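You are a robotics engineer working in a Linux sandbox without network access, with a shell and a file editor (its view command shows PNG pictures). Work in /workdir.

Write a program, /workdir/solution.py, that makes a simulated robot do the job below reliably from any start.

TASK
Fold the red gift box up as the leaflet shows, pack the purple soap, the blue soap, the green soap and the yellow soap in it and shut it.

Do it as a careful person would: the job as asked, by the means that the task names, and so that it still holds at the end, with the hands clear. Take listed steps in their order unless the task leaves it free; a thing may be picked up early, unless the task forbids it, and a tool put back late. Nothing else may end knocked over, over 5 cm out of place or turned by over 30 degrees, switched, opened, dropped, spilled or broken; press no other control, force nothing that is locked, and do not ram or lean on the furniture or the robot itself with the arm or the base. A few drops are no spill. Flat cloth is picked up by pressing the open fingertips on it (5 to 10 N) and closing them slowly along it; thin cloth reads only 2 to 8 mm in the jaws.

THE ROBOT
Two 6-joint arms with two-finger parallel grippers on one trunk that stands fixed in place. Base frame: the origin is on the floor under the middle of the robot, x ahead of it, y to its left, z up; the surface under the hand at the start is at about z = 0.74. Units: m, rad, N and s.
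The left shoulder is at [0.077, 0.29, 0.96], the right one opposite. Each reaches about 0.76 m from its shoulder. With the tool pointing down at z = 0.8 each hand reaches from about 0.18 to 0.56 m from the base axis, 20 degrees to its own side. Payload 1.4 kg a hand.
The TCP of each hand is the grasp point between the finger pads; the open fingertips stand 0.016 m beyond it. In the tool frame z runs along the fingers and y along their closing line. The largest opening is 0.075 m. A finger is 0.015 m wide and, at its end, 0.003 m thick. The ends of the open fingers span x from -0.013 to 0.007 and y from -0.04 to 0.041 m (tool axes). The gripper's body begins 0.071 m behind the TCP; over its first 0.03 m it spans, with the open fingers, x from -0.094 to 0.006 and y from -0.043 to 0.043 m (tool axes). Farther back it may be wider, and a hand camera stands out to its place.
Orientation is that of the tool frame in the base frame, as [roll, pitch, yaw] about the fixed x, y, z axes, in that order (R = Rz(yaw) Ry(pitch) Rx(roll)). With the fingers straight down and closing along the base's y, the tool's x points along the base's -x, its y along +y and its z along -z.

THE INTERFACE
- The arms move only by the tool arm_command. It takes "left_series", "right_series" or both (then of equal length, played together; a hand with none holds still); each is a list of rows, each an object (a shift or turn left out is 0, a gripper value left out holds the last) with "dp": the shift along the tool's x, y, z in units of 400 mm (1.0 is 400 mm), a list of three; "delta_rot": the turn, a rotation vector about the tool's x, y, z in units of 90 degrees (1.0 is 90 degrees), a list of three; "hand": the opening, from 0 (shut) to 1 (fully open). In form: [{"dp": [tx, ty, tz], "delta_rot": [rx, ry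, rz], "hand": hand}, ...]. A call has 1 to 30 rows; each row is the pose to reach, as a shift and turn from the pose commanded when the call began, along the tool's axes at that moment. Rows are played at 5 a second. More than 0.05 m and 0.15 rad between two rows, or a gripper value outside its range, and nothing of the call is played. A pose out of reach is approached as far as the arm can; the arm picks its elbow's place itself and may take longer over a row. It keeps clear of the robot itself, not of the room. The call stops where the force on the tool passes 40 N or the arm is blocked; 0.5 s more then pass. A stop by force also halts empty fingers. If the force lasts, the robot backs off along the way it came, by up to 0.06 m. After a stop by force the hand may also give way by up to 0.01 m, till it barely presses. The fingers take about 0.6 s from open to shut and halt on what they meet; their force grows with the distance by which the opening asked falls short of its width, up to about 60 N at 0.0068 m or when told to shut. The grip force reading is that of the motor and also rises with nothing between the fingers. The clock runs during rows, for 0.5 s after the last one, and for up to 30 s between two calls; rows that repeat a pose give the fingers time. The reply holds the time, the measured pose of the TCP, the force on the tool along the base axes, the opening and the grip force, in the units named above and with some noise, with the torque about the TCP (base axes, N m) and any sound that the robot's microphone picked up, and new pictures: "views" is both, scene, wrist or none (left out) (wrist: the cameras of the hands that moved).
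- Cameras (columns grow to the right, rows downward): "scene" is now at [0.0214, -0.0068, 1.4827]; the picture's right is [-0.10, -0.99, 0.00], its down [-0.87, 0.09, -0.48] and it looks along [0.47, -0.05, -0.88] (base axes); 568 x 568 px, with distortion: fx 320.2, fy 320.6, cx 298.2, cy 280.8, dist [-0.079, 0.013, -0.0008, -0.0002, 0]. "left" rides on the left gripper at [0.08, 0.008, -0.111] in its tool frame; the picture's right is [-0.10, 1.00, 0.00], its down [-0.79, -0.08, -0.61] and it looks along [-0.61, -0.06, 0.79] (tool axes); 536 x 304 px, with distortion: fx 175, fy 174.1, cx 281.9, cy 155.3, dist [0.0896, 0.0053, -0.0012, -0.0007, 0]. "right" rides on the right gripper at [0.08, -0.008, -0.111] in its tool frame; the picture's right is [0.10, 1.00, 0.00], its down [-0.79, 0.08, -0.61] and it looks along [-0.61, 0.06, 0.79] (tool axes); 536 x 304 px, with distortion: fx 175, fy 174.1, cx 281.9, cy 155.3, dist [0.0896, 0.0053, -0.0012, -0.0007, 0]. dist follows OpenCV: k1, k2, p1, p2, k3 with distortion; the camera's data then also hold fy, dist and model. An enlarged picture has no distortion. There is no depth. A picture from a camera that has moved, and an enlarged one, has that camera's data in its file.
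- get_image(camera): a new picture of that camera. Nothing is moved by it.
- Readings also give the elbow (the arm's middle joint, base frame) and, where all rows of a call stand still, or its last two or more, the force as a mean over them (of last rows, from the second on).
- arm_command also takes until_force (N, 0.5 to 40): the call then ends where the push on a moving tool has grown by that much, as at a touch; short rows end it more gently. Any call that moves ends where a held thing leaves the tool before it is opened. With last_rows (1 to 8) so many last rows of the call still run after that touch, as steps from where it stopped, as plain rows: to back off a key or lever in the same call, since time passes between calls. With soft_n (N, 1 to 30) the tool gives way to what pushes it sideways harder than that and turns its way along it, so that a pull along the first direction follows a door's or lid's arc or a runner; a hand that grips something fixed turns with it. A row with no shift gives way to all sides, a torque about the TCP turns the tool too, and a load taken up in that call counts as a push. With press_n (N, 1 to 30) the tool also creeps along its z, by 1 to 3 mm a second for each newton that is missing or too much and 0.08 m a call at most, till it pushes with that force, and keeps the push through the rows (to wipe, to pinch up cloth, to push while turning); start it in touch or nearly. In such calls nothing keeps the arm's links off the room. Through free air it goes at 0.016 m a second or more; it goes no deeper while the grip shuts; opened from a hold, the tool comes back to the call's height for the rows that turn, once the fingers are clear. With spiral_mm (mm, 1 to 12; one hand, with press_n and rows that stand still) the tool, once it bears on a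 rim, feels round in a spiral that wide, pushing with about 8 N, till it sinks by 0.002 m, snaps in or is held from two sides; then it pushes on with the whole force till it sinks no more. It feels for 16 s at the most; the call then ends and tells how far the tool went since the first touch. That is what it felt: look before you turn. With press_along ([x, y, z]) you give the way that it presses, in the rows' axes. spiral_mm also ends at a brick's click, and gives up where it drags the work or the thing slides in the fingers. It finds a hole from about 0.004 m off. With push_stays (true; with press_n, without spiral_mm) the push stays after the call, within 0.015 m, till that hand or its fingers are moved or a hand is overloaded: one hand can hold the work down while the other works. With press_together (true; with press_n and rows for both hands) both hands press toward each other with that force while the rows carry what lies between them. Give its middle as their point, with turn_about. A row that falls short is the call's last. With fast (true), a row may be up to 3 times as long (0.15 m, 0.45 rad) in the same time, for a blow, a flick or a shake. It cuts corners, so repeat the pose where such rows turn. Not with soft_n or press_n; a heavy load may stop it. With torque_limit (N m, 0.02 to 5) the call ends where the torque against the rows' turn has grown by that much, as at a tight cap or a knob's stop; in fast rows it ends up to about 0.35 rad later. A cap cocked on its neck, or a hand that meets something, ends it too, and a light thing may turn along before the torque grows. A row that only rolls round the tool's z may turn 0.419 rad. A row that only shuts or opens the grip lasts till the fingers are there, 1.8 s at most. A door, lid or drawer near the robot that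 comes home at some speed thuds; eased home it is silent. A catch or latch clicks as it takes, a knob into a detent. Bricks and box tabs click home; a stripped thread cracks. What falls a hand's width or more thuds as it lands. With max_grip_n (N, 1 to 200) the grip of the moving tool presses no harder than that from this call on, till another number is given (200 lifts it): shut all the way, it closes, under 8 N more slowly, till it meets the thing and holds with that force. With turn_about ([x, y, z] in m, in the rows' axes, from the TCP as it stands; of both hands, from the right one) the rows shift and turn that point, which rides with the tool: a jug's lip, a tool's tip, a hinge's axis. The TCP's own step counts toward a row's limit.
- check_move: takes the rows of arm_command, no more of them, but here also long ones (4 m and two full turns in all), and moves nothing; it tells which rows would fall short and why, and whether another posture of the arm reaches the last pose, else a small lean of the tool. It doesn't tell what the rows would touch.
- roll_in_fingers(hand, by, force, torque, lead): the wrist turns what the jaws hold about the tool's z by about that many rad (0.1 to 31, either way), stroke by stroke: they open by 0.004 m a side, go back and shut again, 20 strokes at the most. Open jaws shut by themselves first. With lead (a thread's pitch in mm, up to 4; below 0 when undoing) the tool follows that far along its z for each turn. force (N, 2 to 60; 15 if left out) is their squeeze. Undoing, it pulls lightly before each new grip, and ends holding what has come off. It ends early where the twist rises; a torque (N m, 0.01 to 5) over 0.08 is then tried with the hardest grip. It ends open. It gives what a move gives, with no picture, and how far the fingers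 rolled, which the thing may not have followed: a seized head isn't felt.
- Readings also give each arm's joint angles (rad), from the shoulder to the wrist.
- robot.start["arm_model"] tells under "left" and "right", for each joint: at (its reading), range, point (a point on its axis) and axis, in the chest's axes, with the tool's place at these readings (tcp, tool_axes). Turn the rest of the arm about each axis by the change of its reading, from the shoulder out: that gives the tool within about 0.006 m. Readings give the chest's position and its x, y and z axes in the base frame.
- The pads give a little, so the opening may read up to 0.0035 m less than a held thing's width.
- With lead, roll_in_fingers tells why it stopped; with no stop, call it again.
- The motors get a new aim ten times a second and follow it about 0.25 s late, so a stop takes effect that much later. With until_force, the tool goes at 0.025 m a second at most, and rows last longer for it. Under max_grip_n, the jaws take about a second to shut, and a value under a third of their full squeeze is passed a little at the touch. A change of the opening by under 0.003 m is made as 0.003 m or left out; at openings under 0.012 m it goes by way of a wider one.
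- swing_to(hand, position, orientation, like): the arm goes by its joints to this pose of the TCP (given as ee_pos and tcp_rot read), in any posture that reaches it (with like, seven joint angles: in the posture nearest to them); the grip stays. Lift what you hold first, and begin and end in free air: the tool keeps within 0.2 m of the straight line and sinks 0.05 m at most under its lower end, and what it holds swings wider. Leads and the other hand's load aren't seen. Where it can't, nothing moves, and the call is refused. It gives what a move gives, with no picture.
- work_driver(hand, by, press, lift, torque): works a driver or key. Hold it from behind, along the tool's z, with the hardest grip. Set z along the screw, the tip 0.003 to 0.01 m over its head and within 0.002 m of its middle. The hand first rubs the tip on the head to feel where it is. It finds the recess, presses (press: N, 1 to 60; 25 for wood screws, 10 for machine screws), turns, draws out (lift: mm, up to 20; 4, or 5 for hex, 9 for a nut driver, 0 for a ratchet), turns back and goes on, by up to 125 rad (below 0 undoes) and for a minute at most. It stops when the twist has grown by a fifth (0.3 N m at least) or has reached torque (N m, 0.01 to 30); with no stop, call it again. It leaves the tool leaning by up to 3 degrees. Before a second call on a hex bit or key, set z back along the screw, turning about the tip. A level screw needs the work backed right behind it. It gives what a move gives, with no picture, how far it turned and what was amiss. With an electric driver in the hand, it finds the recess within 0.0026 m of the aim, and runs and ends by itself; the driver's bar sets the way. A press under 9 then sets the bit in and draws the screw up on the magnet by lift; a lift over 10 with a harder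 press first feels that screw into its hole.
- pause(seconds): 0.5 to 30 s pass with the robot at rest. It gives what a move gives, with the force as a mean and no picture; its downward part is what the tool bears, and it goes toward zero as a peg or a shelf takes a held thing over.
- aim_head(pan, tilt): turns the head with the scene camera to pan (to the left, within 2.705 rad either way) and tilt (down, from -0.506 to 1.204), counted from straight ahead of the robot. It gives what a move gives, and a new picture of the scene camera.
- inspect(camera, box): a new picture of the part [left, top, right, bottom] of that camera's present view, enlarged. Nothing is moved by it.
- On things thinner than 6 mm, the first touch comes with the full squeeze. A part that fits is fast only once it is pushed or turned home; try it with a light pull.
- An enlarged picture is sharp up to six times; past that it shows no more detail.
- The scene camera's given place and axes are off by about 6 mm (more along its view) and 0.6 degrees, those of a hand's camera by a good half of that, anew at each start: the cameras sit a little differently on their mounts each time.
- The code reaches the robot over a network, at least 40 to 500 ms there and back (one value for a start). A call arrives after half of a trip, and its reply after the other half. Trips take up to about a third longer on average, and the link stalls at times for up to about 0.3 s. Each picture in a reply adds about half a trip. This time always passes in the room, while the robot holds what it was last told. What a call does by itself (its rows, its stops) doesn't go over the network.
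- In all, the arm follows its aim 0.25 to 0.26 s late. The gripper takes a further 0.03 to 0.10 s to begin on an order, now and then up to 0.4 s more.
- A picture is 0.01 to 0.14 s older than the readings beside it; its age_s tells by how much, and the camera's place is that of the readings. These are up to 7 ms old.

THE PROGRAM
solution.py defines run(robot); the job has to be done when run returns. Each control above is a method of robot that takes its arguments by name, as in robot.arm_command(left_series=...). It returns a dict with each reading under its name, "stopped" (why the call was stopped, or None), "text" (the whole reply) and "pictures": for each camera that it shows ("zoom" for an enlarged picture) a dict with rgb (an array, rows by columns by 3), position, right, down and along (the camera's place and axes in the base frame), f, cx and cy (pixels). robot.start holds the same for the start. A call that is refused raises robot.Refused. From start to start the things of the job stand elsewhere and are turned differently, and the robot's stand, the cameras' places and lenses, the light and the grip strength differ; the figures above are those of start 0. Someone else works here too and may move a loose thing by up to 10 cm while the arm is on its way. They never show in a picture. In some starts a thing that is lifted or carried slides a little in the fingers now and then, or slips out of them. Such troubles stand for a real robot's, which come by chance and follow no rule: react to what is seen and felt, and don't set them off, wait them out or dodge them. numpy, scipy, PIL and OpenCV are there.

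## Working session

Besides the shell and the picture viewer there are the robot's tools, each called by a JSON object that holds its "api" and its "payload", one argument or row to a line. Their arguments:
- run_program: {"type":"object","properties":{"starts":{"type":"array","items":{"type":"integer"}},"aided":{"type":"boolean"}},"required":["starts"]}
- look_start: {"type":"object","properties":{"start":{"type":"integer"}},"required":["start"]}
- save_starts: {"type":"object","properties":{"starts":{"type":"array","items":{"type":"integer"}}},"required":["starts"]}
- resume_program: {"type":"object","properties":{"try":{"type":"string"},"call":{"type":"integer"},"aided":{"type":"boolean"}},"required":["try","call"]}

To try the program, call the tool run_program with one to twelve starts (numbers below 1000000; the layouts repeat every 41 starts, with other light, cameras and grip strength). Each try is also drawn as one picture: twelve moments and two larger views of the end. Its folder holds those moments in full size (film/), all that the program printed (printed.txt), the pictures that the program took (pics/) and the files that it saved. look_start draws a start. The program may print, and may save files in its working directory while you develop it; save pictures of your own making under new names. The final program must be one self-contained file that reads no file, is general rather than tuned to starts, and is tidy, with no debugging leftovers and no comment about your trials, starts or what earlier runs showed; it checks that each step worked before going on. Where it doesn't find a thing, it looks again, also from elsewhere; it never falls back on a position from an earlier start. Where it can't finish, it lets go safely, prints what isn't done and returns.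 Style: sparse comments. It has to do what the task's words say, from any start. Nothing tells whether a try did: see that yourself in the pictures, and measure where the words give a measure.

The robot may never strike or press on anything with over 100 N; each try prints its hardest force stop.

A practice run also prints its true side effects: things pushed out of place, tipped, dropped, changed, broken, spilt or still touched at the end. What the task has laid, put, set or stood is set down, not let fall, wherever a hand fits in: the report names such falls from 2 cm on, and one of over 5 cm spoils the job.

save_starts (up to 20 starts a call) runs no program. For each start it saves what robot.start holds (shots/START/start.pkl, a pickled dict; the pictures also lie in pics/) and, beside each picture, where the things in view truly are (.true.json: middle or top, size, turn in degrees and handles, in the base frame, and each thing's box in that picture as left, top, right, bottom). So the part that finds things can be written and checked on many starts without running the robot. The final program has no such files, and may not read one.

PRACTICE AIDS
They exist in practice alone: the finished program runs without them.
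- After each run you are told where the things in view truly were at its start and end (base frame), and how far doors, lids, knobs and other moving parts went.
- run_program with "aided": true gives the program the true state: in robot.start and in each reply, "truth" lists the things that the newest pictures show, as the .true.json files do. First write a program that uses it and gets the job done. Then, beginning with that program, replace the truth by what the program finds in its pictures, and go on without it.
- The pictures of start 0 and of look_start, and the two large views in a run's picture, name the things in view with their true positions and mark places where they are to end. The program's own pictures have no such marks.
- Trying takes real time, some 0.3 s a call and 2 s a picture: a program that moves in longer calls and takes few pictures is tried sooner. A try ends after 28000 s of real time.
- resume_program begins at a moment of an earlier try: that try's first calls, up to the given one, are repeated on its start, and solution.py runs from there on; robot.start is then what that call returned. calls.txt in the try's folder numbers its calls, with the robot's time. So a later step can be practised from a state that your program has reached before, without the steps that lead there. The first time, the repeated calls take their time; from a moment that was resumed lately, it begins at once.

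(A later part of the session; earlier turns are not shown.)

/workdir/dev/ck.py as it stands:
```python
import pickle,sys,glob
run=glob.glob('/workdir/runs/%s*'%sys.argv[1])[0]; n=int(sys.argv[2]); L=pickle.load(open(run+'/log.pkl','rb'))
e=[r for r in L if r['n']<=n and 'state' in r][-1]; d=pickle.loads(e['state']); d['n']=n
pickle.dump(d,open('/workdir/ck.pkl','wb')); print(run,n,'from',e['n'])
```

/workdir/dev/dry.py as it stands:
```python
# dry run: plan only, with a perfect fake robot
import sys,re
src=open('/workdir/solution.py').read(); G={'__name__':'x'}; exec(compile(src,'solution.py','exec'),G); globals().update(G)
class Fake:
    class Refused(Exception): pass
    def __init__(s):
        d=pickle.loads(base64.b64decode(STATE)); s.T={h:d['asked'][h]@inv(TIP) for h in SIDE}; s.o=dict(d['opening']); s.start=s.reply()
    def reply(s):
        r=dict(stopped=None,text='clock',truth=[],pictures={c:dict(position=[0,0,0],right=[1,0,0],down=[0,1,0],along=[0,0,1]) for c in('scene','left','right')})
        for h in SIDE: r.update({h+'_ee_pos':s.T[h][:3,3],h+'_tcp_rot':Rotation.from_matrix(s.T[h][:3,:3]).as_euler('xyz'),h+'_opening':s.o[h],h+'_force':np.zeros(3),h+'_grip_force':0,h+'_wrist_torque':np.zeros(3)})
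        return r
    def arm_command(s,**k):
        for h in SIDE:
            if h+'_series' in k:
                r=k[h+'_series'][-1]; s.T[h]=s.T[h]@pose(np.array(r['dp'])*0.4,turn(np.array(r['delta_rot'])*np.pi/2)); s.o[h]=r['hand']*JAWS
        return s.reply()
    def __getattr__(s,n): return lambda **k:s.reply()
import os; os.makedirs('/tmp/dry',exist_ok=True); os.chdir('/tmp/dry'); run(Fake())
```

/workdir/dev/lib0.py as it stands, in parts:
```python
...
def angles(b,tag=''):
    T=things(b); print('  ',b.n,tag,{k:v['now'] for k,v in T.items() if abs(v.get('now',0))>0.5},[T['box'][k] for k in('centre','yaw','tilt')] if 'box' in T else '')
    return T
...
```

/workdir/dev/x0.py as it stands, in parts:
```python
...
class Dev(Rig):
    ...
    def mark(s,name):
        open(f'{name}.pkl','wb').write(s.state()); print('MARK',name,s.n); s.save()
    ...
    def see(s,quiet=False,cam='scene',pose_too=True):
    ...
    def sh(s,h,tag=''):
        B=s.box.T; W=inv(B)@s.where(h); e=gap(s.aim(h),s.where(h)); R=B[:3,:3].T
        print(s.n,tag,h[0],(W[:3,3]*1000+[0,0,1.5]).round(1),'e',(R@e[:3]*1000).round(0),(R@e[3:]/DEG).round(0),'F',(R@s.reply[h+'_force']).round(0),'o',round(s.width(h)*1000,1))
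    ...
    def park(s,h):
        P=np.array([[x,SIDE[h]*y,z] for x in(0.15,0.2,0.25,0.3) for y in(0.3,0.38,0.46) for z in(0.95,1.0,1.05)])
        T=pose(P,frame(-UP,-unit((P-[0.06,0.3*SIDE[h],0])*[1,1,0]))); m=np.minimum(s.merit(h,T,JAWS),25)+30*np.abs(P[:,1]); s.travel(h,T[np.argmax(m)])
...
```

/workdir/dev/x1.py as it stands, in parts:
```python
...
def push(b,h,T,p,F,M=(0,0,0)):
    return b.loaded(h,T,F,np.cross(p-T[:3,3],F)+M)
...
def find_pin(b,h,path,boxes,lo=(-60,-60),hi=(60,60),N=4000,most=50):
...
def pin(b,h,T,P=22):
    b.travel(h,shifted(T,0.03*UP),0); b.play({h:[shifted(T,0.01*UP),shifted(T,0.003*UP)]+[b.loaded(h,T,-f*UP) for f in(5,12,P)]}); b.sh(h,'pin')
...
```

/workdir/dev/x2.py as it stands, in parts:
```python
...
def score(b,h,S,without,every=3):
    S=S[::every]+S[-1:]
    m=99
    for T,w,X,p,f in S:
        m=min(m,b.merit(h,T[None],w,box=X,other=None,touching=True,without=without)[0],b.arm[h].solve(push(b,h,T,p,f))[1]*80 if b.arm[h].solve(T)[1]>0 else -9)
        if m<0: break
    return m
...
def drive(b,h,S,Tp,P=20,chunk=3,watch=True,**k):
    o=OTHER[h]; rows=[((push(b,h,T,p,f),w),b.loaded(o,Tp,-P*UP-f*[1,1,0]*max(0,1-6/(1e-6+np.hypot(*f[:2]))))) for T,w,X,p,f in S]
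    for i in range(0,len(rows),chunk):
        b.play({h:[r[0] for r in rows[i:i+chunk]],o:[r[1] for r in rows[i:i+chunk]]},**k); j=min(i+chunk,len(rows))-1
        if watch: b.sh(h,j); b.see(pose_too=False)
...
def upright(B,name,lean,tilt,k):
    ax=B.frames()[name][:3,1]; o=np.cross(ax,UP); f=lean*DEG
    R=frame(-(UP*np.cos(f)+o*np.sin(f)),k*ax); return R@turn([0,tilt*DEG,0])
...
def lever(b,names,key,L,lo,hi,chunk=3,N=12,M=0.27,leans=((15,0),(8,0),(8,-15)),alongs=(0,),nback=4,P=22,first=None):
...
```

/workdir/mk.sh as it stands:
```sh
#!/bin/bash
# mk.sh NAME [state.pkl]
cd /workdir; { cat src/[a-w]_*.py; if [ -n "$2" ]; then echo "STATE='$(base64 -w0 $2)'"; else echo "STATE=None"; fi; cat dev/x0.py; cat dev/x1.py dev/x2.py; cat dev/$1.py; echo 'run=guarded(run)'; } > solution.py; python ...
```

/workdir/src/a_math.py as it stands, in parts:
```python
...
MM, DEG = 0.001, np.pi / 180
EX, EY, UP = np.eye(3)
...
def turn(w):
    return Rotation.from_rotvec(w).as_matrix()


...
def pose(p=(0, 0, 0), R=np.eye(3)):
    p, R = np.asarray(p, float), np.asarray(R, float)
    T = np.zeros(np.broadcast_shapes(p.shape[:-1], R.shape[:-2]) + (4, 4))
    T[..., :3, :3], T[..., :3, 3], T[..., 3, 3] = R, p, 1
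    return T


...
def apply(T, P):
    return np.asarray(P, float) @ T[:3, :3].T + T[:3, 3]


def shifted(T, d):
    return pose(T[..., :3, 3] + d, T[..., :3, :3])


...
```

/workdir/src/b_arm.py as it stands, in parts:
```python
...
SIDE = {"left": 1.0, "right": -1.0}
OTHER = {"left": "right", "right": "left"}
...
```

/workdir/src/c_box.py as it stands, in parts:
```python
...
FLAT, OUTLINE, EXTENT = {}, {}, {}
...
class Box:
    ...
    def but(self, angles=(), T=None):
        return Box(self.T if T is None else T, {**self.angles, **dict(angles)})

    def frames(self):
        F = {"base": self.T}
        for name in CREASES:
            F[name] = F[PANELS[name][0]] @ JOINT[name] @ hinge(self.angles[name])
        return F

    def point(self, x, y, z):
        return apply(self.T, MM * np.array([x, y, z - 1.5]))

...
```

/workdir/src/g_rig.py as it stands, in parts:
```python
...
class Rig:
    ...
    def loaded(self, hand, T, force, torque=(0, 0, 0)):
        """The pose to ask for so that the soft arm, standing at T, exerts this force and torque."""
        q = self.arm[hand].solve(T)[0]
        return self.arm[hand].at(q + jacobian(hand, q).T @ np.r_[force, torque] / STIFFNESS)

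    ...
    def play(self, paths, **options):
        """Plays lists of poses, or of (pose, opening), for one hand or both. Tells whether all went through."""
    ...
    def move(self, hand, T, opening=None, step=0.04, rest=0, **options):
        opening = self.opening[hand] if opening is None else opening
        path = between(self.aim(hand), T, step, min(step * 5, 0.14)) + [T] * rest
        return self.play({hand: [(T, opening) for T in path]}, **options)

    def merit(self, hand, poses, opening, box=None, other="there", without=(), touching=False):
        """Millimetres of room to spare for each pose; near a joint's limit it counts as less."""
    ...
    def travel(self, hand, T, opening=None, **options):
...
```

{"api": "resume_program", "payload": {
  "try": "049_start26",
  "call": 320,
  "aided": true
}}

```text
start 26: the program ran to its end; ended at 801 s after 133 calls; force stops 1, the hardest at 40 N; side effects: gift box flap is still touched; picture: runs/050_start26/film.png
truly, at the start (base frame, m): red gift box middle [0.345, 0.168, 0.741], turned 169.0 degrees; soap middle [0.288, 0.456, 0.75], turned -57.0 degrees; red gift box inside top [0.345, 0.166, 0.743], turned 169.0 degrees; soap middle [0.395, 0.471, 0.75], turned 144.0 degrees; soap middle [0.395, 0.575, 0.75], turned -58.0 degrees; soap middle [0.527, 0.494, 0.75], turned -169.0 degrees; red gift box back wall middle [0.325, 0.059, 0.741], turned to -0.0 degrees (shut 90.0, open 0.0); red gift box lid middle [0.305, -0.045, 0.741], turned to 0.0 degrees (shut 90.0, open 0.0); red gift box right back ear middle [0.211, 0.081, 0.741], turned to 0.0 degrees (shut 90.0, open 0.0); red gift box right lid wing middle [0.201, -0.028, 0.741], turned to 0.0 degrees (shut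 90.0, open 0.0); red gift box left lid wing middle [0.408, -0.068, 0.741], turned to 0.0 degrees (shut 90.0, open 0.0); red gift box lid flap middle [0.286, -0.144, 0.741], turned to 0.0 degrees (shut 90.0, open 0.0); red gift box right side middle [0.231, 0.189, 0.741], turned to 0.0 degrees (shut 90.0, open 0.0); red gift box left back ear middle [0.438, 0.038, 0.741], turned to 0.0 degrees (shut 90.0, open 0.0); red gift box left side middle [0.459, 0.146, 0.741], turned to 0.0 degrees (shut 90.0, open 0.0); red gift box front wall middle [0.366, 0.276, 0.741], turned to -0.0 degrees (shut 90.0, open 0.0)
truly, at the end (base frame, m): red gift box middle [0.339, 0.156, 0.741], turned 172.0 degrees; soap middle [0.288, 0.456, 0.75], turned -57.0 degrees; red gift box inside top [0.338, 0.154, 0.743], turned 172.0 degrees; soap middle [0.395, 0.471, 0.75], turned 144.0 degrees; soap middle [0.395, 0.575, 0.75], turned -58.0 degrees; soap middle [0.527, 0.494, 0.75], turned -169.0 degrees; red gift box lid flap middle [0.297, -0.157, 0.749], turned to 21.3 degrees (shut 90.0, open 0.0); red gift box lid middle [0.31, -0.058, 0.741], turned to -0.0 degrees (shut 90.0, open 0.0); red gift box right lid wing middle [0.225, -0.05, 0.76], turned to 94.5 degrees (shut 90.0, open 0.0); red gift box left lid wing middle [0.413, -0.075, 0.749], turned to 22.6 degrees (shut 90.0, open 0.0); red gift box back wall middle [0.324, 0.046, 0.742], turned to 0.0 degrees (shut 90.0, open 0.0); red gift box right back ear middle [0.262, 0.077, 0.766], turned to 79.6 degrees (shut 90.0, open 0.0); red gift box left back ear middle [0.392, 0.059, 0.766], turned to 76.9 degrees (shut 90.0, open 0.0); red gift box wall top middle [0.349, 0.239, 0.79], turned to 85.1 degrees (shut 90.0,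 open 0.0); red gift box front wall middle [0.35, 0.242, 0.766], turned to 89.4 degrees (shut 90.0, open 0.0); red gift box inner wall middle [0.349, 0.235, 0.766], turned to 94.0 degrees (shut 90.0, open 0.0)
truly, parts that move: red gift box back wall turns from 90 (shut) to 0 (open) degrees: -0 at the start, -0.2 to -0 on the way, 0 at the end; red gift box lid turns from 90 (shut) to 0 (open) degrees: 0 at the start, -0.1 to 0.1 on the way, -0 at the end; red gift box right back ear turns from 90 (shut) to 0 (open) degrees: 0 at the start, 0 to 80.4 on the way, 79.6 at the end; red gift box right lid wing turns from 90 (shut) to 0 (open) degrees: 0 at the start, 0 to 95 on the way, 94.5 at the end; red gift box left lid wing turns from 90 (shut) to 0 (open) degrees: 0 at the start, 0 to 49.7 on the way, 22.6 at the end; red gift box lid flap turns from 90 (shut) to 0 (open) degrees: 0 at the start, 0 to 47.1 on the way, 21.3 at the end; red gift box right side turns from 90 (shut) to 0 (open) degrees: 0 at the start, 0 to 89.7 on the way, 89.6 at the end; red gift box left back ear turns from 90 (shut) to 0 (open) degrees: 0 at the start, 0 to 77.6 on the way, 76.9 at the end
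 80 wing+ 95 be- 77 wing- 23 [[0.341, 0.116, 0.742], 172.0, 0] 
flap 8.2 9.4 right -1 45 to 60.2 w 67 58
414 down -0.9 r [ -0.7 311.2  -0. ] e [ 6. -6.  5.] [-2. -2.  0.] F [-2. -0. 15.] o 74.6
415 a 8 l 0 w 67 g 8 r [ -0.6 307.6  -0.3] e [ 6. -5.  6.] [-2. -2.  0.] F [-2.  4. 20.] o 64.3
        9.4
417 a 26 l 10 w 65 g 10 r [ -1.3 305.8   6.2] e [ 9. -1.  7.] [-1. -2.  1.] F [ 0.  1. 17.] o 62.6
        25.2
419 a 60 l 30 w 58 g 0 r [ -1.5 298.   14.7] e [17. 28. 20.] [ 7. -5.  3.] F [ 1.  4. 14.] o 54.1
        21.5
       422 flap 22 be+ 80 wing+ 95 be- 77 wing- 23 [[0.341, 0.117, 0.742], 172.0, 0] 
flap 21.5 9.4 right -1 45 to 136.94270123479671 w 67 26
424 down -1.5 r [ -1.6 309.8  -0.5] e [ 5. -6.  5.] [-2. -2.  0.] F [-1. -0. 18.] o 74.6
425 a 22 l 0 w 67 g 4 r [ -1.1 305.   -0.8] e [ 6. -5.  6.] [-2. -2. -0.] F [-0.  3. 19.] o 63.4
        21.8
427 a 40 l 10 w 64 g 1 r [ -1.6 302.8   5.2] e [ 8. -0.  7.] [-1. -2.  0.] F [-0.  2. 19.] o 60.5
        39.0
429 a 58 l 6 w 55 g 12 r [ -1.9 305.5   3.7] e [6. 3. 8.] [ 1. -2.  0.] F [-2. -0. 20.] o 52.9
        34.6
431 a 87 l 12 w 41 g 4 r [ -1.9 304.7   5.7] e [10. 20. 10.] [ 4. -2.  1.] F [ 0.  5. 18.] o 37.4
        39.6
433 a 127 l 12 w 27 g 32 r [ -1.2 303.9   7.9] e [13. 36. 16.] [ 8. -3.  2.] F [-4.  5. 26.] o 29.6
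        44.3
435 a 137 l 12 w 26 g 27 r [ -0.9 304.1   9.4] e [15. 40. 18.] [10. -3.  2.] F [-5.  6. 32.] o 26.5
        47.1
       438 flap 20 be+ 80 wing+ 94 be- 77 wing- 23 [[0.338, 0.14, 0.741], 172.0, 0] 
flap 20.1 9.4 right -1 45 to 136.29257989419574 w 67 26
440 down -0.7 r [ -1.3 311.    0.3] e [ 5. -6.  6.] [-2. -1.  0.] F [-1. -1. 15.] o 74.8
441 a 20 l 0 w 67 g 2 r [ -0.7 306.   -0.3] e [ 6. -5.  6.] [-2. -2.  0.] F [-0.  2. 16.] o 63.2
        20.1
443 a 38 l 10 w 64 g 6 r [ -1.3 303.8   5.6] e [ 9. -0.  7.] [-1. -2.  1.] F [ 0.  1. 18.] o 60.9
        35.8
445 a 66 l 15 w 54 g 7 r [ -1.4 302.4   8.4] e [11. 13. 11.] [ 3. -2.  1.] F [-2. -1. 15.] o 51.0
        43.2
447 a 86 l 9 w 39 g 9 r [ -1.  306.1   4.7] e [ 9. 17.  9.] [ 4. -2.  1.] F [-0.  5. 19.] o 36.6
        30.8
449 a 126 l 11 w 27 g 32 r [ -0.7 306.    8.6] e [13. 36. 16.] [ 8. -3.  2.] F [-1.  7. 25.] o 29.1
        38.3
451 a 136 l 11 w 26 g 22 r [ -0.7 306.4   9.8] e [14. 41. 18.] [10. -3.  2.] F [-3.  5. 28.] o 26.4
        40.6
  ! 453 stopped in row 1 (right hand): the force on the tool passed its limit at 40 N (the readings are from after the stop); the commanded pose is now the measured one
FAILED cut
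```

```bash
cd /workdir
cat >> dev/x2.py <<'E'
def lidflap(b,name,goal=172):
    def key(B):
        a0=B.angles[name]; return [(a,) for a in [a0+a for a in(0,2,5,9,14,20,27,35)]+[a for a in(45,58,72,86,100,114,127,140,152,163,172) if a0+40<a<=goal]]
    s=np.sign(FLAT[name][1,1]); lo,hi=((-60 if s>0 else -40,208),(40 if s>0 else 60,252)) if name!='flap' else((-22,140),(22,220)); al=0 if name=='flap' else 14*s
    lever(b,[name],key,38.8 if name=='flap' else 40,lo,hi,N=8 if b.box.angles[name]>12 else 14,M=lambda a:np.interp(a,[130,150,170],[0.27,0.45,0.65]),nback=7,leans=((15,0),(8,0),(3,-10)),first=10,alongs=(al,),chunk=4,P=18)
E
cat > dev/p11.py <<'E'
def run(robot):
    b=Dev(robot); b.see(); b.park('right')
    for n in('flap','wing-'): lidflap(b,n); b.mark(n)
E
python dev/ck.py 050 422; ./mk.sh p11 ck.pkl; python dev/dry.py 2>&1 | grep -v '^ \|^[0-9]'
```

```text
/workdir/runs/050_start26 422 from 422
[(18.0, np.float64(20.6), 'right', (-1, 15, 0, 0, 0))]
MARK flap 444
[(18.0, np.float64(16.8), 'right', (-1, 15, 0, 0, np.float64(-14.0)))]
MARK wing- 464
```

{"api": "resume_program", "payload": {
  "try": "050_start26",
  "call": 422,
  "aided": true
}}

```text
start 26: the program ran to its end; ended at 846 s after 42 calls; force stops 0; side effects: none; picture: runs/051_start26/film.png
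truly, at the start (base frame, m): red gift box middle [0.345, 0.168, 0.741], turned 169.0 degrees; soap middle [0.288, 0.456, 0.75], turned -57.0 degrees; red gift box inside top [0.345, 0.166, 0.743], turned 169.0 degrees; soap middle [0.395, 0.471, 0.75], turned 144.0 degrees; soap middle [0.395, 0.575, 0.75], turned -58.0 degrees; soap middle [0.527, 0.494, 0.75], turned -169.0 degrees; red gift box back wall middle [0.325, 0.059, 0.741], turned to -0.0 degrees (shut 90.0, open 0.0); red gift box lid middle [0.305, -0.045, 0.741], turned to 0.0 degrees (shut 90.0, open 0.0); red gift box right back ear middle [0.211, 0.081, 0.741], turned to 0.0 degrees (shut 90.0, open 0.0); red gift box right lid wing middle [0.201, -0.028, 0.741], turned to 0.0 degrees (shut 90.0, open 0.0); red gift box left lid wing middle [0.408, -0.068, 0.741], turned to 0.0 degrees (shut 90.0, open 0.0); red gift box lid flap middle [0.286, -0.144, 0.741], turned to 0.0 degrees (shut 90.0, open 0.0); red gift box right side middle [0.231, 0.189, 0.741], turned to 0.0 degrees (shut 90.0, open 0.0); red gift box left back ear middle [0.438, 0.038, 0.741], turned to 0.0 degrees (shut 90.0, open 0.0); red gift box left side middle [0.459, 0.146, 0.741], turned to 0.0 degrees (shut 90.0, open 0.0); red gift box front wall middle [0.366, 0.276, 0.741], turned to -0.0 degrees (shut 90.0, open 0.0)
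truly, at the end (base frame, m): red gift box middle [0.342, 0.116, 0.742], turned 172.0 degrees; soap middle [0.288, 0.456, 0.75], turned -57.0 degrees; red gift box inside top [0.342, 0.114, 0.743], turned 172.0 degrees; soap middle [0.395, 0.471, 0.75], turned 144.0 degrees; soap middle [0.395, 0.575, 0.75], turned -58.0 degrees; soap middle [0.527, 0.494, 0.75], turned -169.0 degrees; red gift box right front ear middle [0.292, 0.207, 0.766], turned to 89.6 degrees (shut 90.0, open 0.0); red gift box wall top middle [0.354, 0.199, 0.79], turned to 85.1 degrees (shut 90.0, open 0.0); red gift box front wall middle [0.355, 0.202, 0.766], turned to 89.4 degrees (shut 90.0, open 0.0); red gift box inner wall middle [0.354, 0.195, 0.766], turned to 94.0 degrees (shut 90.0, open 0.0); red gift box lid flap middle [0.3, -0.176, 0.761], turned to 97.7 degrees (shut 90.0, open 0.0); red gift box right side middle [0.251, 0.129, 0.766], turned to 89.6 degrees (shut 90.0, open 0.0); red gift box right lid wing middle [0.226, -0.089, 0.76], turned to 94.5 degrees (shut 90.0, open 0.0); red gift box lid middle [0.311, -0.098, 0.741], turned to 0.0 degrees (shut 90.0, open 0.0); red gift box left lid wing middle [0.394, -0.113, 0.76], turned to 98.1 degrees (shut 90.0, open 0.0); red gift box left side middle [0.433, 0.103, 0.766], turned to 88.9 degrees (shut 90.0, open 0.0)
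truly, parts that move: red gift box back wall turns from 90 (shut) to 0 (open) degrees: -0 at the start, -0.2 to -0 on the way, -0.1 at the end; red gift box lid turns from 90 (shut) to 0 (open) degrees: 0 at the start, 0 to 0.1 on the way, 0 at the end; red gift box right back ear turns from 90 (shut) to 0 (open) degrees: 0 at the start, 0 to 80.4 on the way, 79.9 at the end; red gift box right lid wing turns from 90 (shut) to 0 (open) degrees: 0 at the start, 0 to 94.9 on the way, 94.5 at the end; red gift box left lid wing turns from 90 (shut) to 0 (open) degrees: 0 at the start, 0 to 172 on the way, 98.1 at the end; red gift box lid flap turns from 90 (shut) to 0 (open) degrees: 0 at the start, 0 to 172 on the way, 97.7 at the end; red gift box right side turns from 90 (shut) to 0 (open) degrees: 0 at the start, 0 to 89.7 on the way, 89.6 at the end; red gift box left back ear turns from 90 (shut) to 0 (open) degrees: 0 at the start, 0 to 77.6 on the way, 77.2 at the end
       423 flap 22 be+ 80 wing+ 95 be- 77 wing- 23 [[0.341, 0.117, 0.742], 172.0, 0] 
[(18.0, np.float64(20.6), 'right', (-1, 15, 0, 0, 0))]
427 pin l [ 20.3 174.4   1.1] e [-24.  29.  21.] [ 7.  6. -2.] F [ 2. -2. 23.] o 0.0
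429 in r [ -0.2 313.3   4.9] e [ 1. -0.  0.] [-0. -0. -0.] F [1. 0. 2.] o 49.8
430 8 r [ -1.  293.   19.7] e [ 7. 20. -7.] [ 5. -1.  1.] F [2. 6. 1.] o 43.0
       431 flap 57 be+ 80 wing+ 95 be- 77 wing- 23 [[0.341, 0.117, 0.742], 172.0, 0] 
432 3 r [ -4.1 264.7  30. ] e [ 7. 15. -5.] [ 4. -1.  1.] F [4. 5. 1.] o 30.3
       433 flap 123 be+ 80 wing+ 95 be- 77 wing- 23 [[0.341, 0.117, 0.742], 172.0, 0] 
434 7 r [ -6.  250.5   7.8] e [ 3. -2.  2.] [-1. -1. -0.] F [ 2. -1.  4.] o 29.8
       435 flap 170 be+ 80 wing+ 95 be- 77 wing- 23 [[0.341, 0.117, 0.742], 172.0, 0] 
436 9 r [ -2.6 255.4   1.6] e [ -1. -22.   9.] [-5. -1. -1.] F [-2. -5. 27.] o 29.2
       437 flap 172 be+ 80 wing+ 94 be- 77 wing- 23 [[0.341, 0.117, 0.742], 172.0, 0] 
       440 flap 98 be+ 80 wing+ 94 be- 77 wing- 23 [[0.341, 0.117, 0.742], 172.0, 0] 
       444 flap 98 be+ 80 wing+ 94 be- 77 wing- 23 [[0.341, 0.116, 0.742], 172.0, 0] 
MARK flap 444
[(18.0, np.float64(13.9), 'right', (-1, 15, 0, 0, np.float64(-14.0)))]
447 pin l [ 27.3 213.1   1.5] e [-21.  15.  16.] [ 3.  5. -0.] F [ 1. -1. 18.] o 0.0
449 in r [-102.5  227.8    4.4] e [0. 1. 2.] [ 0.  0. -0.] F [-2.  0.  3.] o 49.6
450 8 r [-85.6 228.7  16.4] e [-37.  -9. -11.] [-2.  8.  3.] F [-9. -0.  1.] o 42.7
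       451 flap 98 be+ 80 wing+ 94 be- 77 wing- 43 [[0.341, 0.116, 0.742], 172.0, 0] 
452 3 r [-59.1 228.5  26.2] e [-31. -10.  -7.] [-3.  7.  2.] F [-8. -3. -2.] o 30.3
       453 flap 98 be+ 80 wing+ 94 be- 77 wing- 111 [[0.341, 0.116, 0.742], 172.0, 0] 
454 7 r [-42.8 227.9   5.2] e [-10.   1.   3.] [1. 2. 1.] F [-5. -2.  3.] o 29.8
       455 flap 98 be+ 80 wing+ 94 be- 77 wing- 172 [[0.341, 0.116, 0.742], 172.0, 0] 
456 9 r [-46.3 228.9   1.8] e [11. 13. 11.] [ 3. -2. -1.] F [ 5. -3. 26.] o 29.1
       457 flap 98 be+ 80 wing+ 94 be- 77 wing- 172 [[0.341, 0.116, 0.742], 172.0, 0] 
       460 flap 98 be+ 80 wing+ 94 be- 77 wing- 98 [[0.341, 0.116, 0.742], 172.0, 0] 
       464 flap 98 be+ 80 wing+ 94 be- 77 wing- 98 [[0.342, 0.116, 0.742], 172.0, 0] 
MARK wing- 464
```

```bash
cd /workdir; cat >> dev/x2.py <<'E'
def pack(b,i,x,y):
    S=b.room.soaps[i]; B=b.box; goal=pose(B.point(x,y,3+10.5),B.T[:3,:3]); C=[]
    for h in SIDE:
        for flip in(0,np.pi):
            for f2 in(0,np.pi):
                for tilt in np.arange(-50,51,10):
                    G=pose(R=turn([0,0,flip]))@pose([0,0,-0.006+0.007*abs(np.sin(tilt*DEG))],turn([0,tilt*DEG,0])@np.diag([-1.,1,-1])); A=S@G; Z=goal@pose(R=turn([0,0,f2]))@G
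                    m=min(b.merit(h,A[None],0.066,without=[i],touching=True)[0],b.merit(h,Z[None],0.054,without=[i],touching=True)[0]); C.append((min(m,8)-abs(tilt)/20,h,tilt,A,Z))
    m,h,tilt,A,Z=max(C,key=lambda c:c[0]); print('soap',i,m,h,tilt)
    del b.room.soaps[i]; b.travel(h,shifted(A,0.05*UP),0.068); b.move(h,A,step=0.015,rest=1); b.play({h:[(A,0.03)]*8},max_grip_n=20); b.sh(h,'got')
    b.move(h,shifted(A,0.1*UP)); b.travel(h,shifted(Z,0.09*UP)); b.move(h,shifted(Z,0.001*UP),step=0.02,rest=1); b.play({h:[(Z,0.054)]*4+[shifted(Z,0.04*UP),shifted(Z,0.08*UP)]},max_grip_n=200); b.room.soaps[i]=goal
def lid_steps(B,l0,l1,k,along=0,N=6):
    key=[(0,0)]*4+[(a,0) for a in(2,5,9,14,20,28,37,47,58)]+[(68,3),(76,8),(82,14),(86,22),(88,32),(90,42),(90,52),(90,61),(90,69),(90,76),(90,82),(90,87),(90,90)]; S=[]
    for n,an in enumerate(key):
        a=sum(an); X=B.but(zip(('back','lid'),an)); F=X.frames()['lid']; R=upright(B,'back',np.interp(a,[30,110],[l0,l1]),0,k); w=0.066
        c=R[:,1]*np.sign(R[:,1]@np.cross(F[:3,1],UP)); edge=apply(F,[0.1645,along*MM,-1.5*MM]); d=np.interp(a,[0,10,70,120],[0,14,14,22])*MM
        on=F[:3,0]@c>0; tip=edge+d*(R[:,2] if on else -F[:3,0]); p=edge if on else tip
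        T=pose(tip-c*w/2,R); f=0.25/0.18*min(1,a/14)*F[:3,2]-np.interp(a,[15,50],[N,0])*F[:3,0]
        if n<4: f=-UP*[5,5,5,2][n]-F[:3,0]*[0,0.5,1.1,1.1][n]*N
        if n==0: T=shifted(T,0.005*F[:3,0])
        S.append((T,w,X,p,f))
    return S
def shut(b):
    B=b.box; W=['lid','flap','wing+','wing-','back']; C=[]
    for h in SIDE:
        for k in(1,-1):
            for l0,l1 in((15,0),(15,15),(8,8),(25,25)):
                S=lid_steps(B,l0,l1,k); C.append((min(score(b,h,S,W),15)+l0/10,h,k,l0,l1,S))
    m,h,k,l0,l1,S=max(C,key=lambda c:c[0]); print(m,h,k,l0,l1); o=OTHER[h]; n=17
    soaps=b.room.soaps; b.room.soaps={}; Tp,mp=find_pin(b,o,[(s[0],s[1]) for s in S[:n]],[s[2] for s in S[:n:2]],(-25,-45),(25,-15)); Tp=shifted(Tp,0.021*UP); print('pin',mp,Tp[:3,2])
    b.park(h); pin(b,o,Tp,12); T0=S[0][0]; b.travel(h,shifted(T0,0.06*UP+0.005*B.T[:3,1]),S[0][1]); b.play({h:[shifted(T0,0.03*UP),shifted(T0,0.012*UP),shifted(T0,0.004*UP),T0]})
    drive(b,h,S[1:n],Tp,P=12,chunk=4); b.mark('held')
    b.play({o:[b.loaded(o,Tp,-4*UP),Tp,shifted(Tp,0.03*UP),shifted(Tp,0.05*UP-0.03*B.T[:3,1]),shifted(Tp,0.05*UP-0.07*B.T[:3,1]),shifted(Tp,0.05*UP-0.11*B.T[:3,1])]}); b.see(pose_too=False)
    for T,w,X,p,f in S[n:]: b.play({h:[push(b,h,T,p,f)]}); b.see(pose_too=False)
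    b.play({h:[push(b,h,T,p,-8*UP)]*3}); b.sh(h,'pressed'); b.see(pose_too=False); b.mark('down')
    for z in(2,8,20,50): b.play({h:[shifted(T,z*MM*UP)]*2}); b.see(pose_too=False)
E
cat > dev/p11.py <<'E'
def run(robot):
    b=Dev(robot); b.see()
    for i,(x,y) in zip(sorted(b.room.soaps,key=lambda i:b.room.soaps[i][0,3]),((-37,42),(37,42),(-37,-25),(37,-25))): pack(b,i,x,y)
    b.park('left'); b.see(); b.mark('packed'); shut(b)
E
python dev/ck.py 051 464; ./mk.sh p11 ck.pkl; python dev/dry.py 2>&1 | grep -v '^ \|^[0-9]'
```

```text
/workdir/runs/051_start26 464 from 464
soap 0 7.5128831881673825 left 0
soap 1 7.570249601812833 left 0
soap 2 3.3710852984043056 left 0
soap 3 -7.568034103549964 left -10
MARK packed 495
pin 13.264653882288382 [-0.17  -0.488 -0.856]
MARK held 508
MARK down 530
```

```bash
cd /workdir; sed -i "s/print('soap',i,m,h,tilt)/print('soap',i,m,h,tilt,why(b,h,A,0.066,B,[]),why(b,h,Z,0.054,B,[]))/" dev/x2.py; ./mk.sh p11 ck.pkl; python dev/dry.py 2>&1 | grep -v '^  \|^[0-9]* '
```

```text
soap 0 7.5128831881673825 left 0 room 46 leaf 180 plate 58 box 99 q [-0.5  0.4  2.3  0.4  1.6 -1.5] room 65 leaf 104 plate 91 box 8 q [0.6 0.8 1.6 0.7 1.6 0.5]
soap 1 7.570249601812833 left 0 room 9 leaf 122 plate 132 box 99 q [-0.6  0.6  2.   0.6  1.6  1.9] room 78 leaf 167 plate 20 box 8 q [0.7 0.6 2.  0.6 1.6 0.5]
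soap 2 3.3710852984043056 left 0 room 34 leaf 89 plate 176 box 99 q [-0.6  0.8  1.6  0.8  1.6 -1.6] room 70 leaf 97 plate 100 box 3 q [0.4 0.7 1.8 0.7 1.6 0.3]
soap 3 -7.568034103549964 left -10 room 20 leaf -7 plate 172 box 99 q [-0.4  1.1  1.   0.9  1.5 -0.2] room 59 leaf 178 plate 5 box 4 q [0.5 0.4 2.3 0.3 1.6 0.4]
MARK packed 495
10.66258292447376 right -1 25 25
pin 13.264653882288382 [-0.17  -0.488 -0.856]
MARK held 508
MARK down 530
```

```bash
cd /workdir; sed -i 's/    b=Dev(robot); b.see()/    b=Dev(robot); b.see(); T,hf=b.room.leaflet[0]; T[1,3]=0.125; hf[1]=0.22/' dev/p11.py; ./mk.sh p11 ck.pkl; python dev/dry.py 2>&1 | grep -v '^  \|^[0-9]* ' | cut -c1-60
```

```text
soap 0 7.5128831881673825 left 0 room 46 leaf 192 plate 58 b
soap 1 7.570249601812833 left 0 room 9 leaf 142 plate 132 bo
soap 2 3.3710852984043056 left 0 room 34 leaf 196 plate 176 
soap 3 3.1184801874744164 left -10 room 20 leaf 93 plate 172
MARK packed 495
10.66258292447376 right -1 25 25
pin 14.582588807848392 [-0.293 -0.494 -0.818]
MARK held 508
MARK down 530
```

{"api": "resume_program", "payload": {
  "try": "051_start26",
  "call": 464,
  "aided": true
}}

```text
start 26: the program ran to its end; ended at 985 s after 76 calls; force stops 0; side effects: gift lavender was dropped, not set down; gift lime was dropped, not set down; soap was let fall 5 cm into its place; soap was let fall 9 cm into its place; picture: runs/052_start26/film.png
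truly, at the start (base frame, m): red gift box middle [0.345, 0.168, 0.741], turned 169.0 degrees; soap middle [0.288, 0.456, 0.75], turned -57.0 degrees; red gift box inside top [0.345, 0.166, 0.743], turned 169.0 degrees; soap middle [0.395, 0.471, 0.75], turned 144.0 degrees; soap middle [0.395, 0.575, 0.75], turned -58.0 degrees; soap middle [0.527, 0.494, 0.75], turned -169.0 degrees; red gift box back wall middle [0.325, 0.059, 0.741], turned to -0.0 degrees (shut 90.0, open 0.0); red gift box lid middle [0.305, -0.045, 0.741], turned to 0.0 degrees (shut 90.0, open 0.0); red gift box right back ear middle [0.211, 0.081, 0.741], turned to 0.0 degrees (shut 90.0, open 0.0); red gift box right lid wing middle [0.201, -0.028, 0.741], turned to 0.0 degrees (shut 90.0, open 0.0); red gift box left lid wing middle [0.408, -0.068, 0.741], turned to 0.0 degrees (shut 90.0, open 0.0); red gift box lid flap middle [0.286, -0.144, 0.741], turned to 0.0 degrees (shut 90.0, open 0.0); red gift box right side middle [0.231, 0.189, 0.741], turned to 0.0 degrees (shut 90.0, open 0.0); red gift box left back ear middle [0.438, 0.038, 0.741], turned to 0.0 degrees (shut 90.0, open 0.0); red gift box left side middle [0.459, 0.146, 0.741], turned to 0.0 degrees (shut 90.0, open 0.0); red gift box front wall middle [0.366, 0.276, 0.741], turned to -0.0 degrees (shut 90.0, open 0.0)
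truly, at the end (base frame, m): red gift box middle [0.342, 0.118, 0.741], turned 172.0 degrees; soap middle [0.287, 0.455, 0.75], turned -58.0 degrees; red gift box inside top [0.342, 0.116, 0.743], turned 172.0 degrees; soap middle [0.3, 0.082, 0.753], turned -8.0 degrees; soap middle [0.435, 0.458, 0.75], turned -49.0 degrees; soap middle [0.308, 0.147, 0.753], turned 172.0 degrees; red gift box wall top middle [0.354, 0.2, 0.79], turned to 85.1 degrees (shut 90.0, open 0.0); red gift box front wall middle [0.355, 0.204, 0.766], turned to 89.4 degrees (shut 90.0, open 0.0); red gift box inner wall middle [0.354, 0.197, 0.766], turned to 94.0 degrees (shut 90.0, open 0.0); red gift box right front ear middle [0.292, 0.209, 0.766], turned to 89.6 degrees (shut 90.0, open 0.0); red gift box right side middle [0.252, 0.131, 0.766], turned to 89.6 degrees (shut 90.0, open 0.0); red gift box left side middle [0.433, 0.105, 0.766], turned to 88.9 degrees (shut 90.0, open 0.0); red gift box right back ear middle [0.265, 0.04, 0.766], turned to 79.9 degrees (shut 90.0, open 0.0); red gift box left back ear middle [0.394, 0.02, 0.766], turned to 77.1 degrees (shut 90.0, open 0.0); red gift box back wall middle [0.326, 0.008, 0.741], turned to 0.0 degrees (shut 90.0, open 0.0); red gift box lid middle [0.311, -0.095, 0.755], turned to 9.7 degrees (shut 90.0, open 0.0)
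truly, parts that move: red gift box back wall turns from 90 (shut) to 0 (open) degrees: -0 at the start, -0.2 to 0.3 on the way, 0 at the end; red gift box lid turns from 90 (shut) to 0 (open) degrees: 0 at the start, -0.3 to 10.9 on the way, 9.7 at the end; red gift box right back ear turns from 90 (shut) to 0 (open) degrees: 0 at the start, 0 to 80 on the way, 79.9 at the end; red gift box right lid wing turns from 90 (shut) to 0 (open) degrees: 0 at the start, 0 to 94.6 on the way, 94.5 at the end; red gift box left lid wing turns from 90 (shut) to 0 (open) degrees: 0 at the start, 0 to 172 on the way, 98.1 at the end; red gift box lid flap turns from 90 (shut) to 0 (open) degrees: 0 at the start, 0 to 172 on the way, 97.7 at the end; red gift box right side turns from 90 (shut) to 0 (open) degrees: 0 at the start, 0 to 89.6 on the way, 89.6 at the end; red gift box left back ear turns from 90 (shut) to 0 (open) degrees: 0 at the start, 0 to 77.2 on the way, 77.1 at the end
-0. -0.  0.] F [ 0. -0. -1.] o 43.7
       497 flap 98 be+ 80 wing+ 94 be- 77 wing- 98 [[0.342, 0.116, 0.741], 172.0, 0] 
MARK packed 497
10.66258292447376 right -1 25 25
pin 14.582588807848392 [-0.293 -0.494 -0.818]
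500 pin l [  2.5 -18.4  25.4] e [4. 7. 6.] [ 2. -1.  1.] F [ 1.  0. 12.] o 0.0
503 3 r [ -3.5 267.2  19.1] e [ 1. 16. -8.] [ 4.  0. -0.] F [-2.  4. -1.] o 66.1
       504 lid 1 flap 98 be+ 80 wing+ 94 be- 77 wing- 98 [[0.342, 0.116, 0.741], 172.0, 0] 
505 7 r [ -3.4 255.6  72.6] e [ 1. 19. -8.] [ 5.  0. -0.] F [-1.  5. -1.] o 66.1
       506 lid 11 flap 98 be+ 80 wing+ 94 be- 77 wing- 98 [[0.342, 0.118, 0.741], 172.0, 0] 
507 11 r [ -2.7 162.3 183.3] e [-2.  2. -1.] [0. 1. 0.] F [ 4.  2. -1.] o 65.6
       508 lid 10 flap 98 be+ 80 wing+ 94 be- 77 wing- 98 [[0.342, 0.118, 0.741], 172.0, 0] 
509 15 r [ -2.8  12.2 202.6] e [-2. -0. -0.] [-0.  0.  0.] F [ 4.  6. -2.] o 65.6
       510 lid 10 flap 98 be+ 80 wing+ 94 be- 77 wing- 98 [[0.342, 0.118, 0.741], 172.0, 0] 
MARK held 510
       512 lid 10 flap 98 be+ 80 wing+ 94 be- 77 wing- 98 [[0.342, 0.118, 0.741], 172.0, 0] 
       514 lid 10 flap 98 be+ 80 wing+ 94 be- 77 wing- 98 [[0.342, 0.118, 0.741], 172.0, 0] 
       516 lid 10 flap 98 be+ 80 wing+ 94 be- 77 wing- 98 [[0.342, 0.118, 0.741], 172.0, 0] 
       518 lid 10 flap 98 be+ 80 wing+ 94 be- 77 wing- 98 [[0.342, 0.118, 0.741], 172.0, 0] 
       520 lid 10 flap 98 be+ 80 wing+ 94 be- 77 wing- 98 [[0.342, 0.118, 0.741], 172.0, 0] 
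       522 lid 10 flap 98 be+ 80 wing+ 94 be- 77 wing- 98 [[0.342, 0.118, 0.741], 172.0, 0] 
       524 lid 10 flap 98 be+ 80 wing+ 94 be- 77 wing- 98 [[0.342, 0.118, 0.741], 172.0, 0] 
       526 lid 10 flap 98 be+ 80 wing+ 94 be- 77 wing- 98 [[0.342, 0.118, 0.741], 172.0, 0] 
       528 lid 10 flap 98 be+ 80 wing+ 94 be- 77 wing- 98 [[0.342, 0.118, 0.741], 172.0, 0] 
       530 lid 10 flap 98 be+ 80 wing+ 94 be- 77 wing- 98 [[0.342, 0.118, 0.741], 172.0, 0] 
531 pressed r [ -1.9 -73.2  50.6] e [-2.  0.  0.] [-0.  0.  0.] F [-1.  1.  1.] o 65.6
       532 lid 10 flap 98 be+ 80 wing+ 94 be- 77 wing- 98 [[0.342, 0.118, 0.741], 172.0, 0] 
MARK down 532
       534 lid 10 flap 98 be+ 80 wing+ 94 be- 77 wing- 98 [[0.342, 0.118, 0.741], 172.0, 0] 
       536 lid 10 flap 98 be+ 80 wing+ 94 be- 77 wing- 98 [[0.342, 0.118, 0.741], 172.0, 0] 
       538 lid 10 flap 98 be+ 80 wing+ 94 be- 77 wing- 98 [[0.342, 0.118, 0.741], 172.0, 0] 
       540 lid 10 flap 98 be+ 80 wing+ 94 be- 77 wing- 98 [[0.342, 0.118, 0.741], 172.0, 0]
```

```bash
cd /workdir; head -24 runs/052_start26/printed.txt | cut -c1-220
```

```text
       465 flap 98 be+ 80 wing+ 94 be- 77 wing- 98 [[0.342, 0.116, 0.742], 172.0, 0] 
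soap 0 7.5128831881673825 left 0 room 46 leaf 192 plate 58 box 99 q [-0.5  0.4  2.3  0.4  1.6 -1.5] room 65 leaf 104 plate 91 box 8 q [0.6 0.8 1.6 0.7 1.6 0.5]
468 got l [ 100.7 -330.7    4.7] e [ 1. -1.  1.] [ 0. -0. -0.] F [0. 1. 0.] o 43.7
  ! 469 stopped in row 3 (left hand): the held thing left the tool; the commanded pose is now the measured one
soap 1 7.570249601812833 left 0 room 9 leaf 142 plate 132 box 99 q [-0.6  0.6  2.   0.6  1.6  1.9] room 78 leaf 166 plate 20 box 8 q [0.7 0.6 2.  0.6 1.6 0.5]
476 got l [  -3.4 -359.5    4.3] e [ 1. -0.  0.] [-0. -0.  0.] F [1. 0. 1.] o 43.9
soap 2 3.3710852984043056 left 0 room 34 leaf 196 plate 176 box 99 q [-0.6  0.8  1.6  0.8  1.6 -1.6] room 70 leaf 96 plate 100 box 3 q [0.4 0.7 1.8 0.7 1.6 0.3]
483 got l [  10.5 -461.8    5.8] e [-0.  0.  2.] [-0.  0.  0.] F [0. 0. 2.] o 43.7
  ! 485 stopped in row 5 (left hand): the held thing left the tool; the commanded pose is now the measured one
soap 3 3.1184801874744164 left -10 room 20 leaf 93 plate 172 box 99 q [-0.4  1.1  1.   0.9  1.5 -0.2] room 59 leaf 177 plate 5 box 4 q [0.5 0.4 2.3 0.3 1.6 0.4]
491 got l [-131.  -401.3    5.6] e [ 0. -1.  0.] [-0. -0.  0.] F [ 0. -0. -1.] o 43.7
       497 flap 98 be+ 80 wing+ 94 be- 77 wing- 98 [[0.342, 0.116, 0.741], 172.0, 0] 
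MARK packed 497
10.66258292447376 right -1 25 25
pin 14.582588807848392 [-0.293 -0.494 -0.818]
500 pin l [  2.5 -18.4  25.4] e [4. 7. 6.] [ 2. -1.  1.] F [ 1.  0. 12.] o 0.0
503 3 r [ -3.5 267.2  19.1] e [ 1. 16. -8.] [ 4.  0. -0.] F [-2.  4. -1.] o 66.1
       504 lid 1 flap 98 be+ 80 wing+ 94 be- 77 wing- 98 [[0.342, 0.116, 0.741], 172.0, 0] 
505 7 r [ -3.4 255.6  72.6] e [ 1. 19. -8.] [ 5.  0. -0.] F [-1.  5. -1.] o 66.1
       506 lid 11 flap 98 be+ 80 wing+ 94 be- 77 wing- 98 [[0.342, 0.118, 0.741], 172.0, 0] 
507 11 r [ -2.7 162.3 183.3] e [-2.  2. -1.] [0. 1. 0.] F [ 4.  2. -1.] o 65.6
       508 lid 10 flap 98 be+ 80 wing+ 94 be- 77 wing- 98 [[0.342, 0.118, 0.741], 172.0, 0] 
509 15 r [ -2.8  12.2 202.6] e [-2. -0. -0.] [-0.  0.  0.] F [ 4.  6. -2.] o 65.6
       510 lid 10 flap 98 be+ 80 wing+ 94 be- 77 wing- 98 [[0.342, 0.118, 0.741], 172.0, 0] 
```

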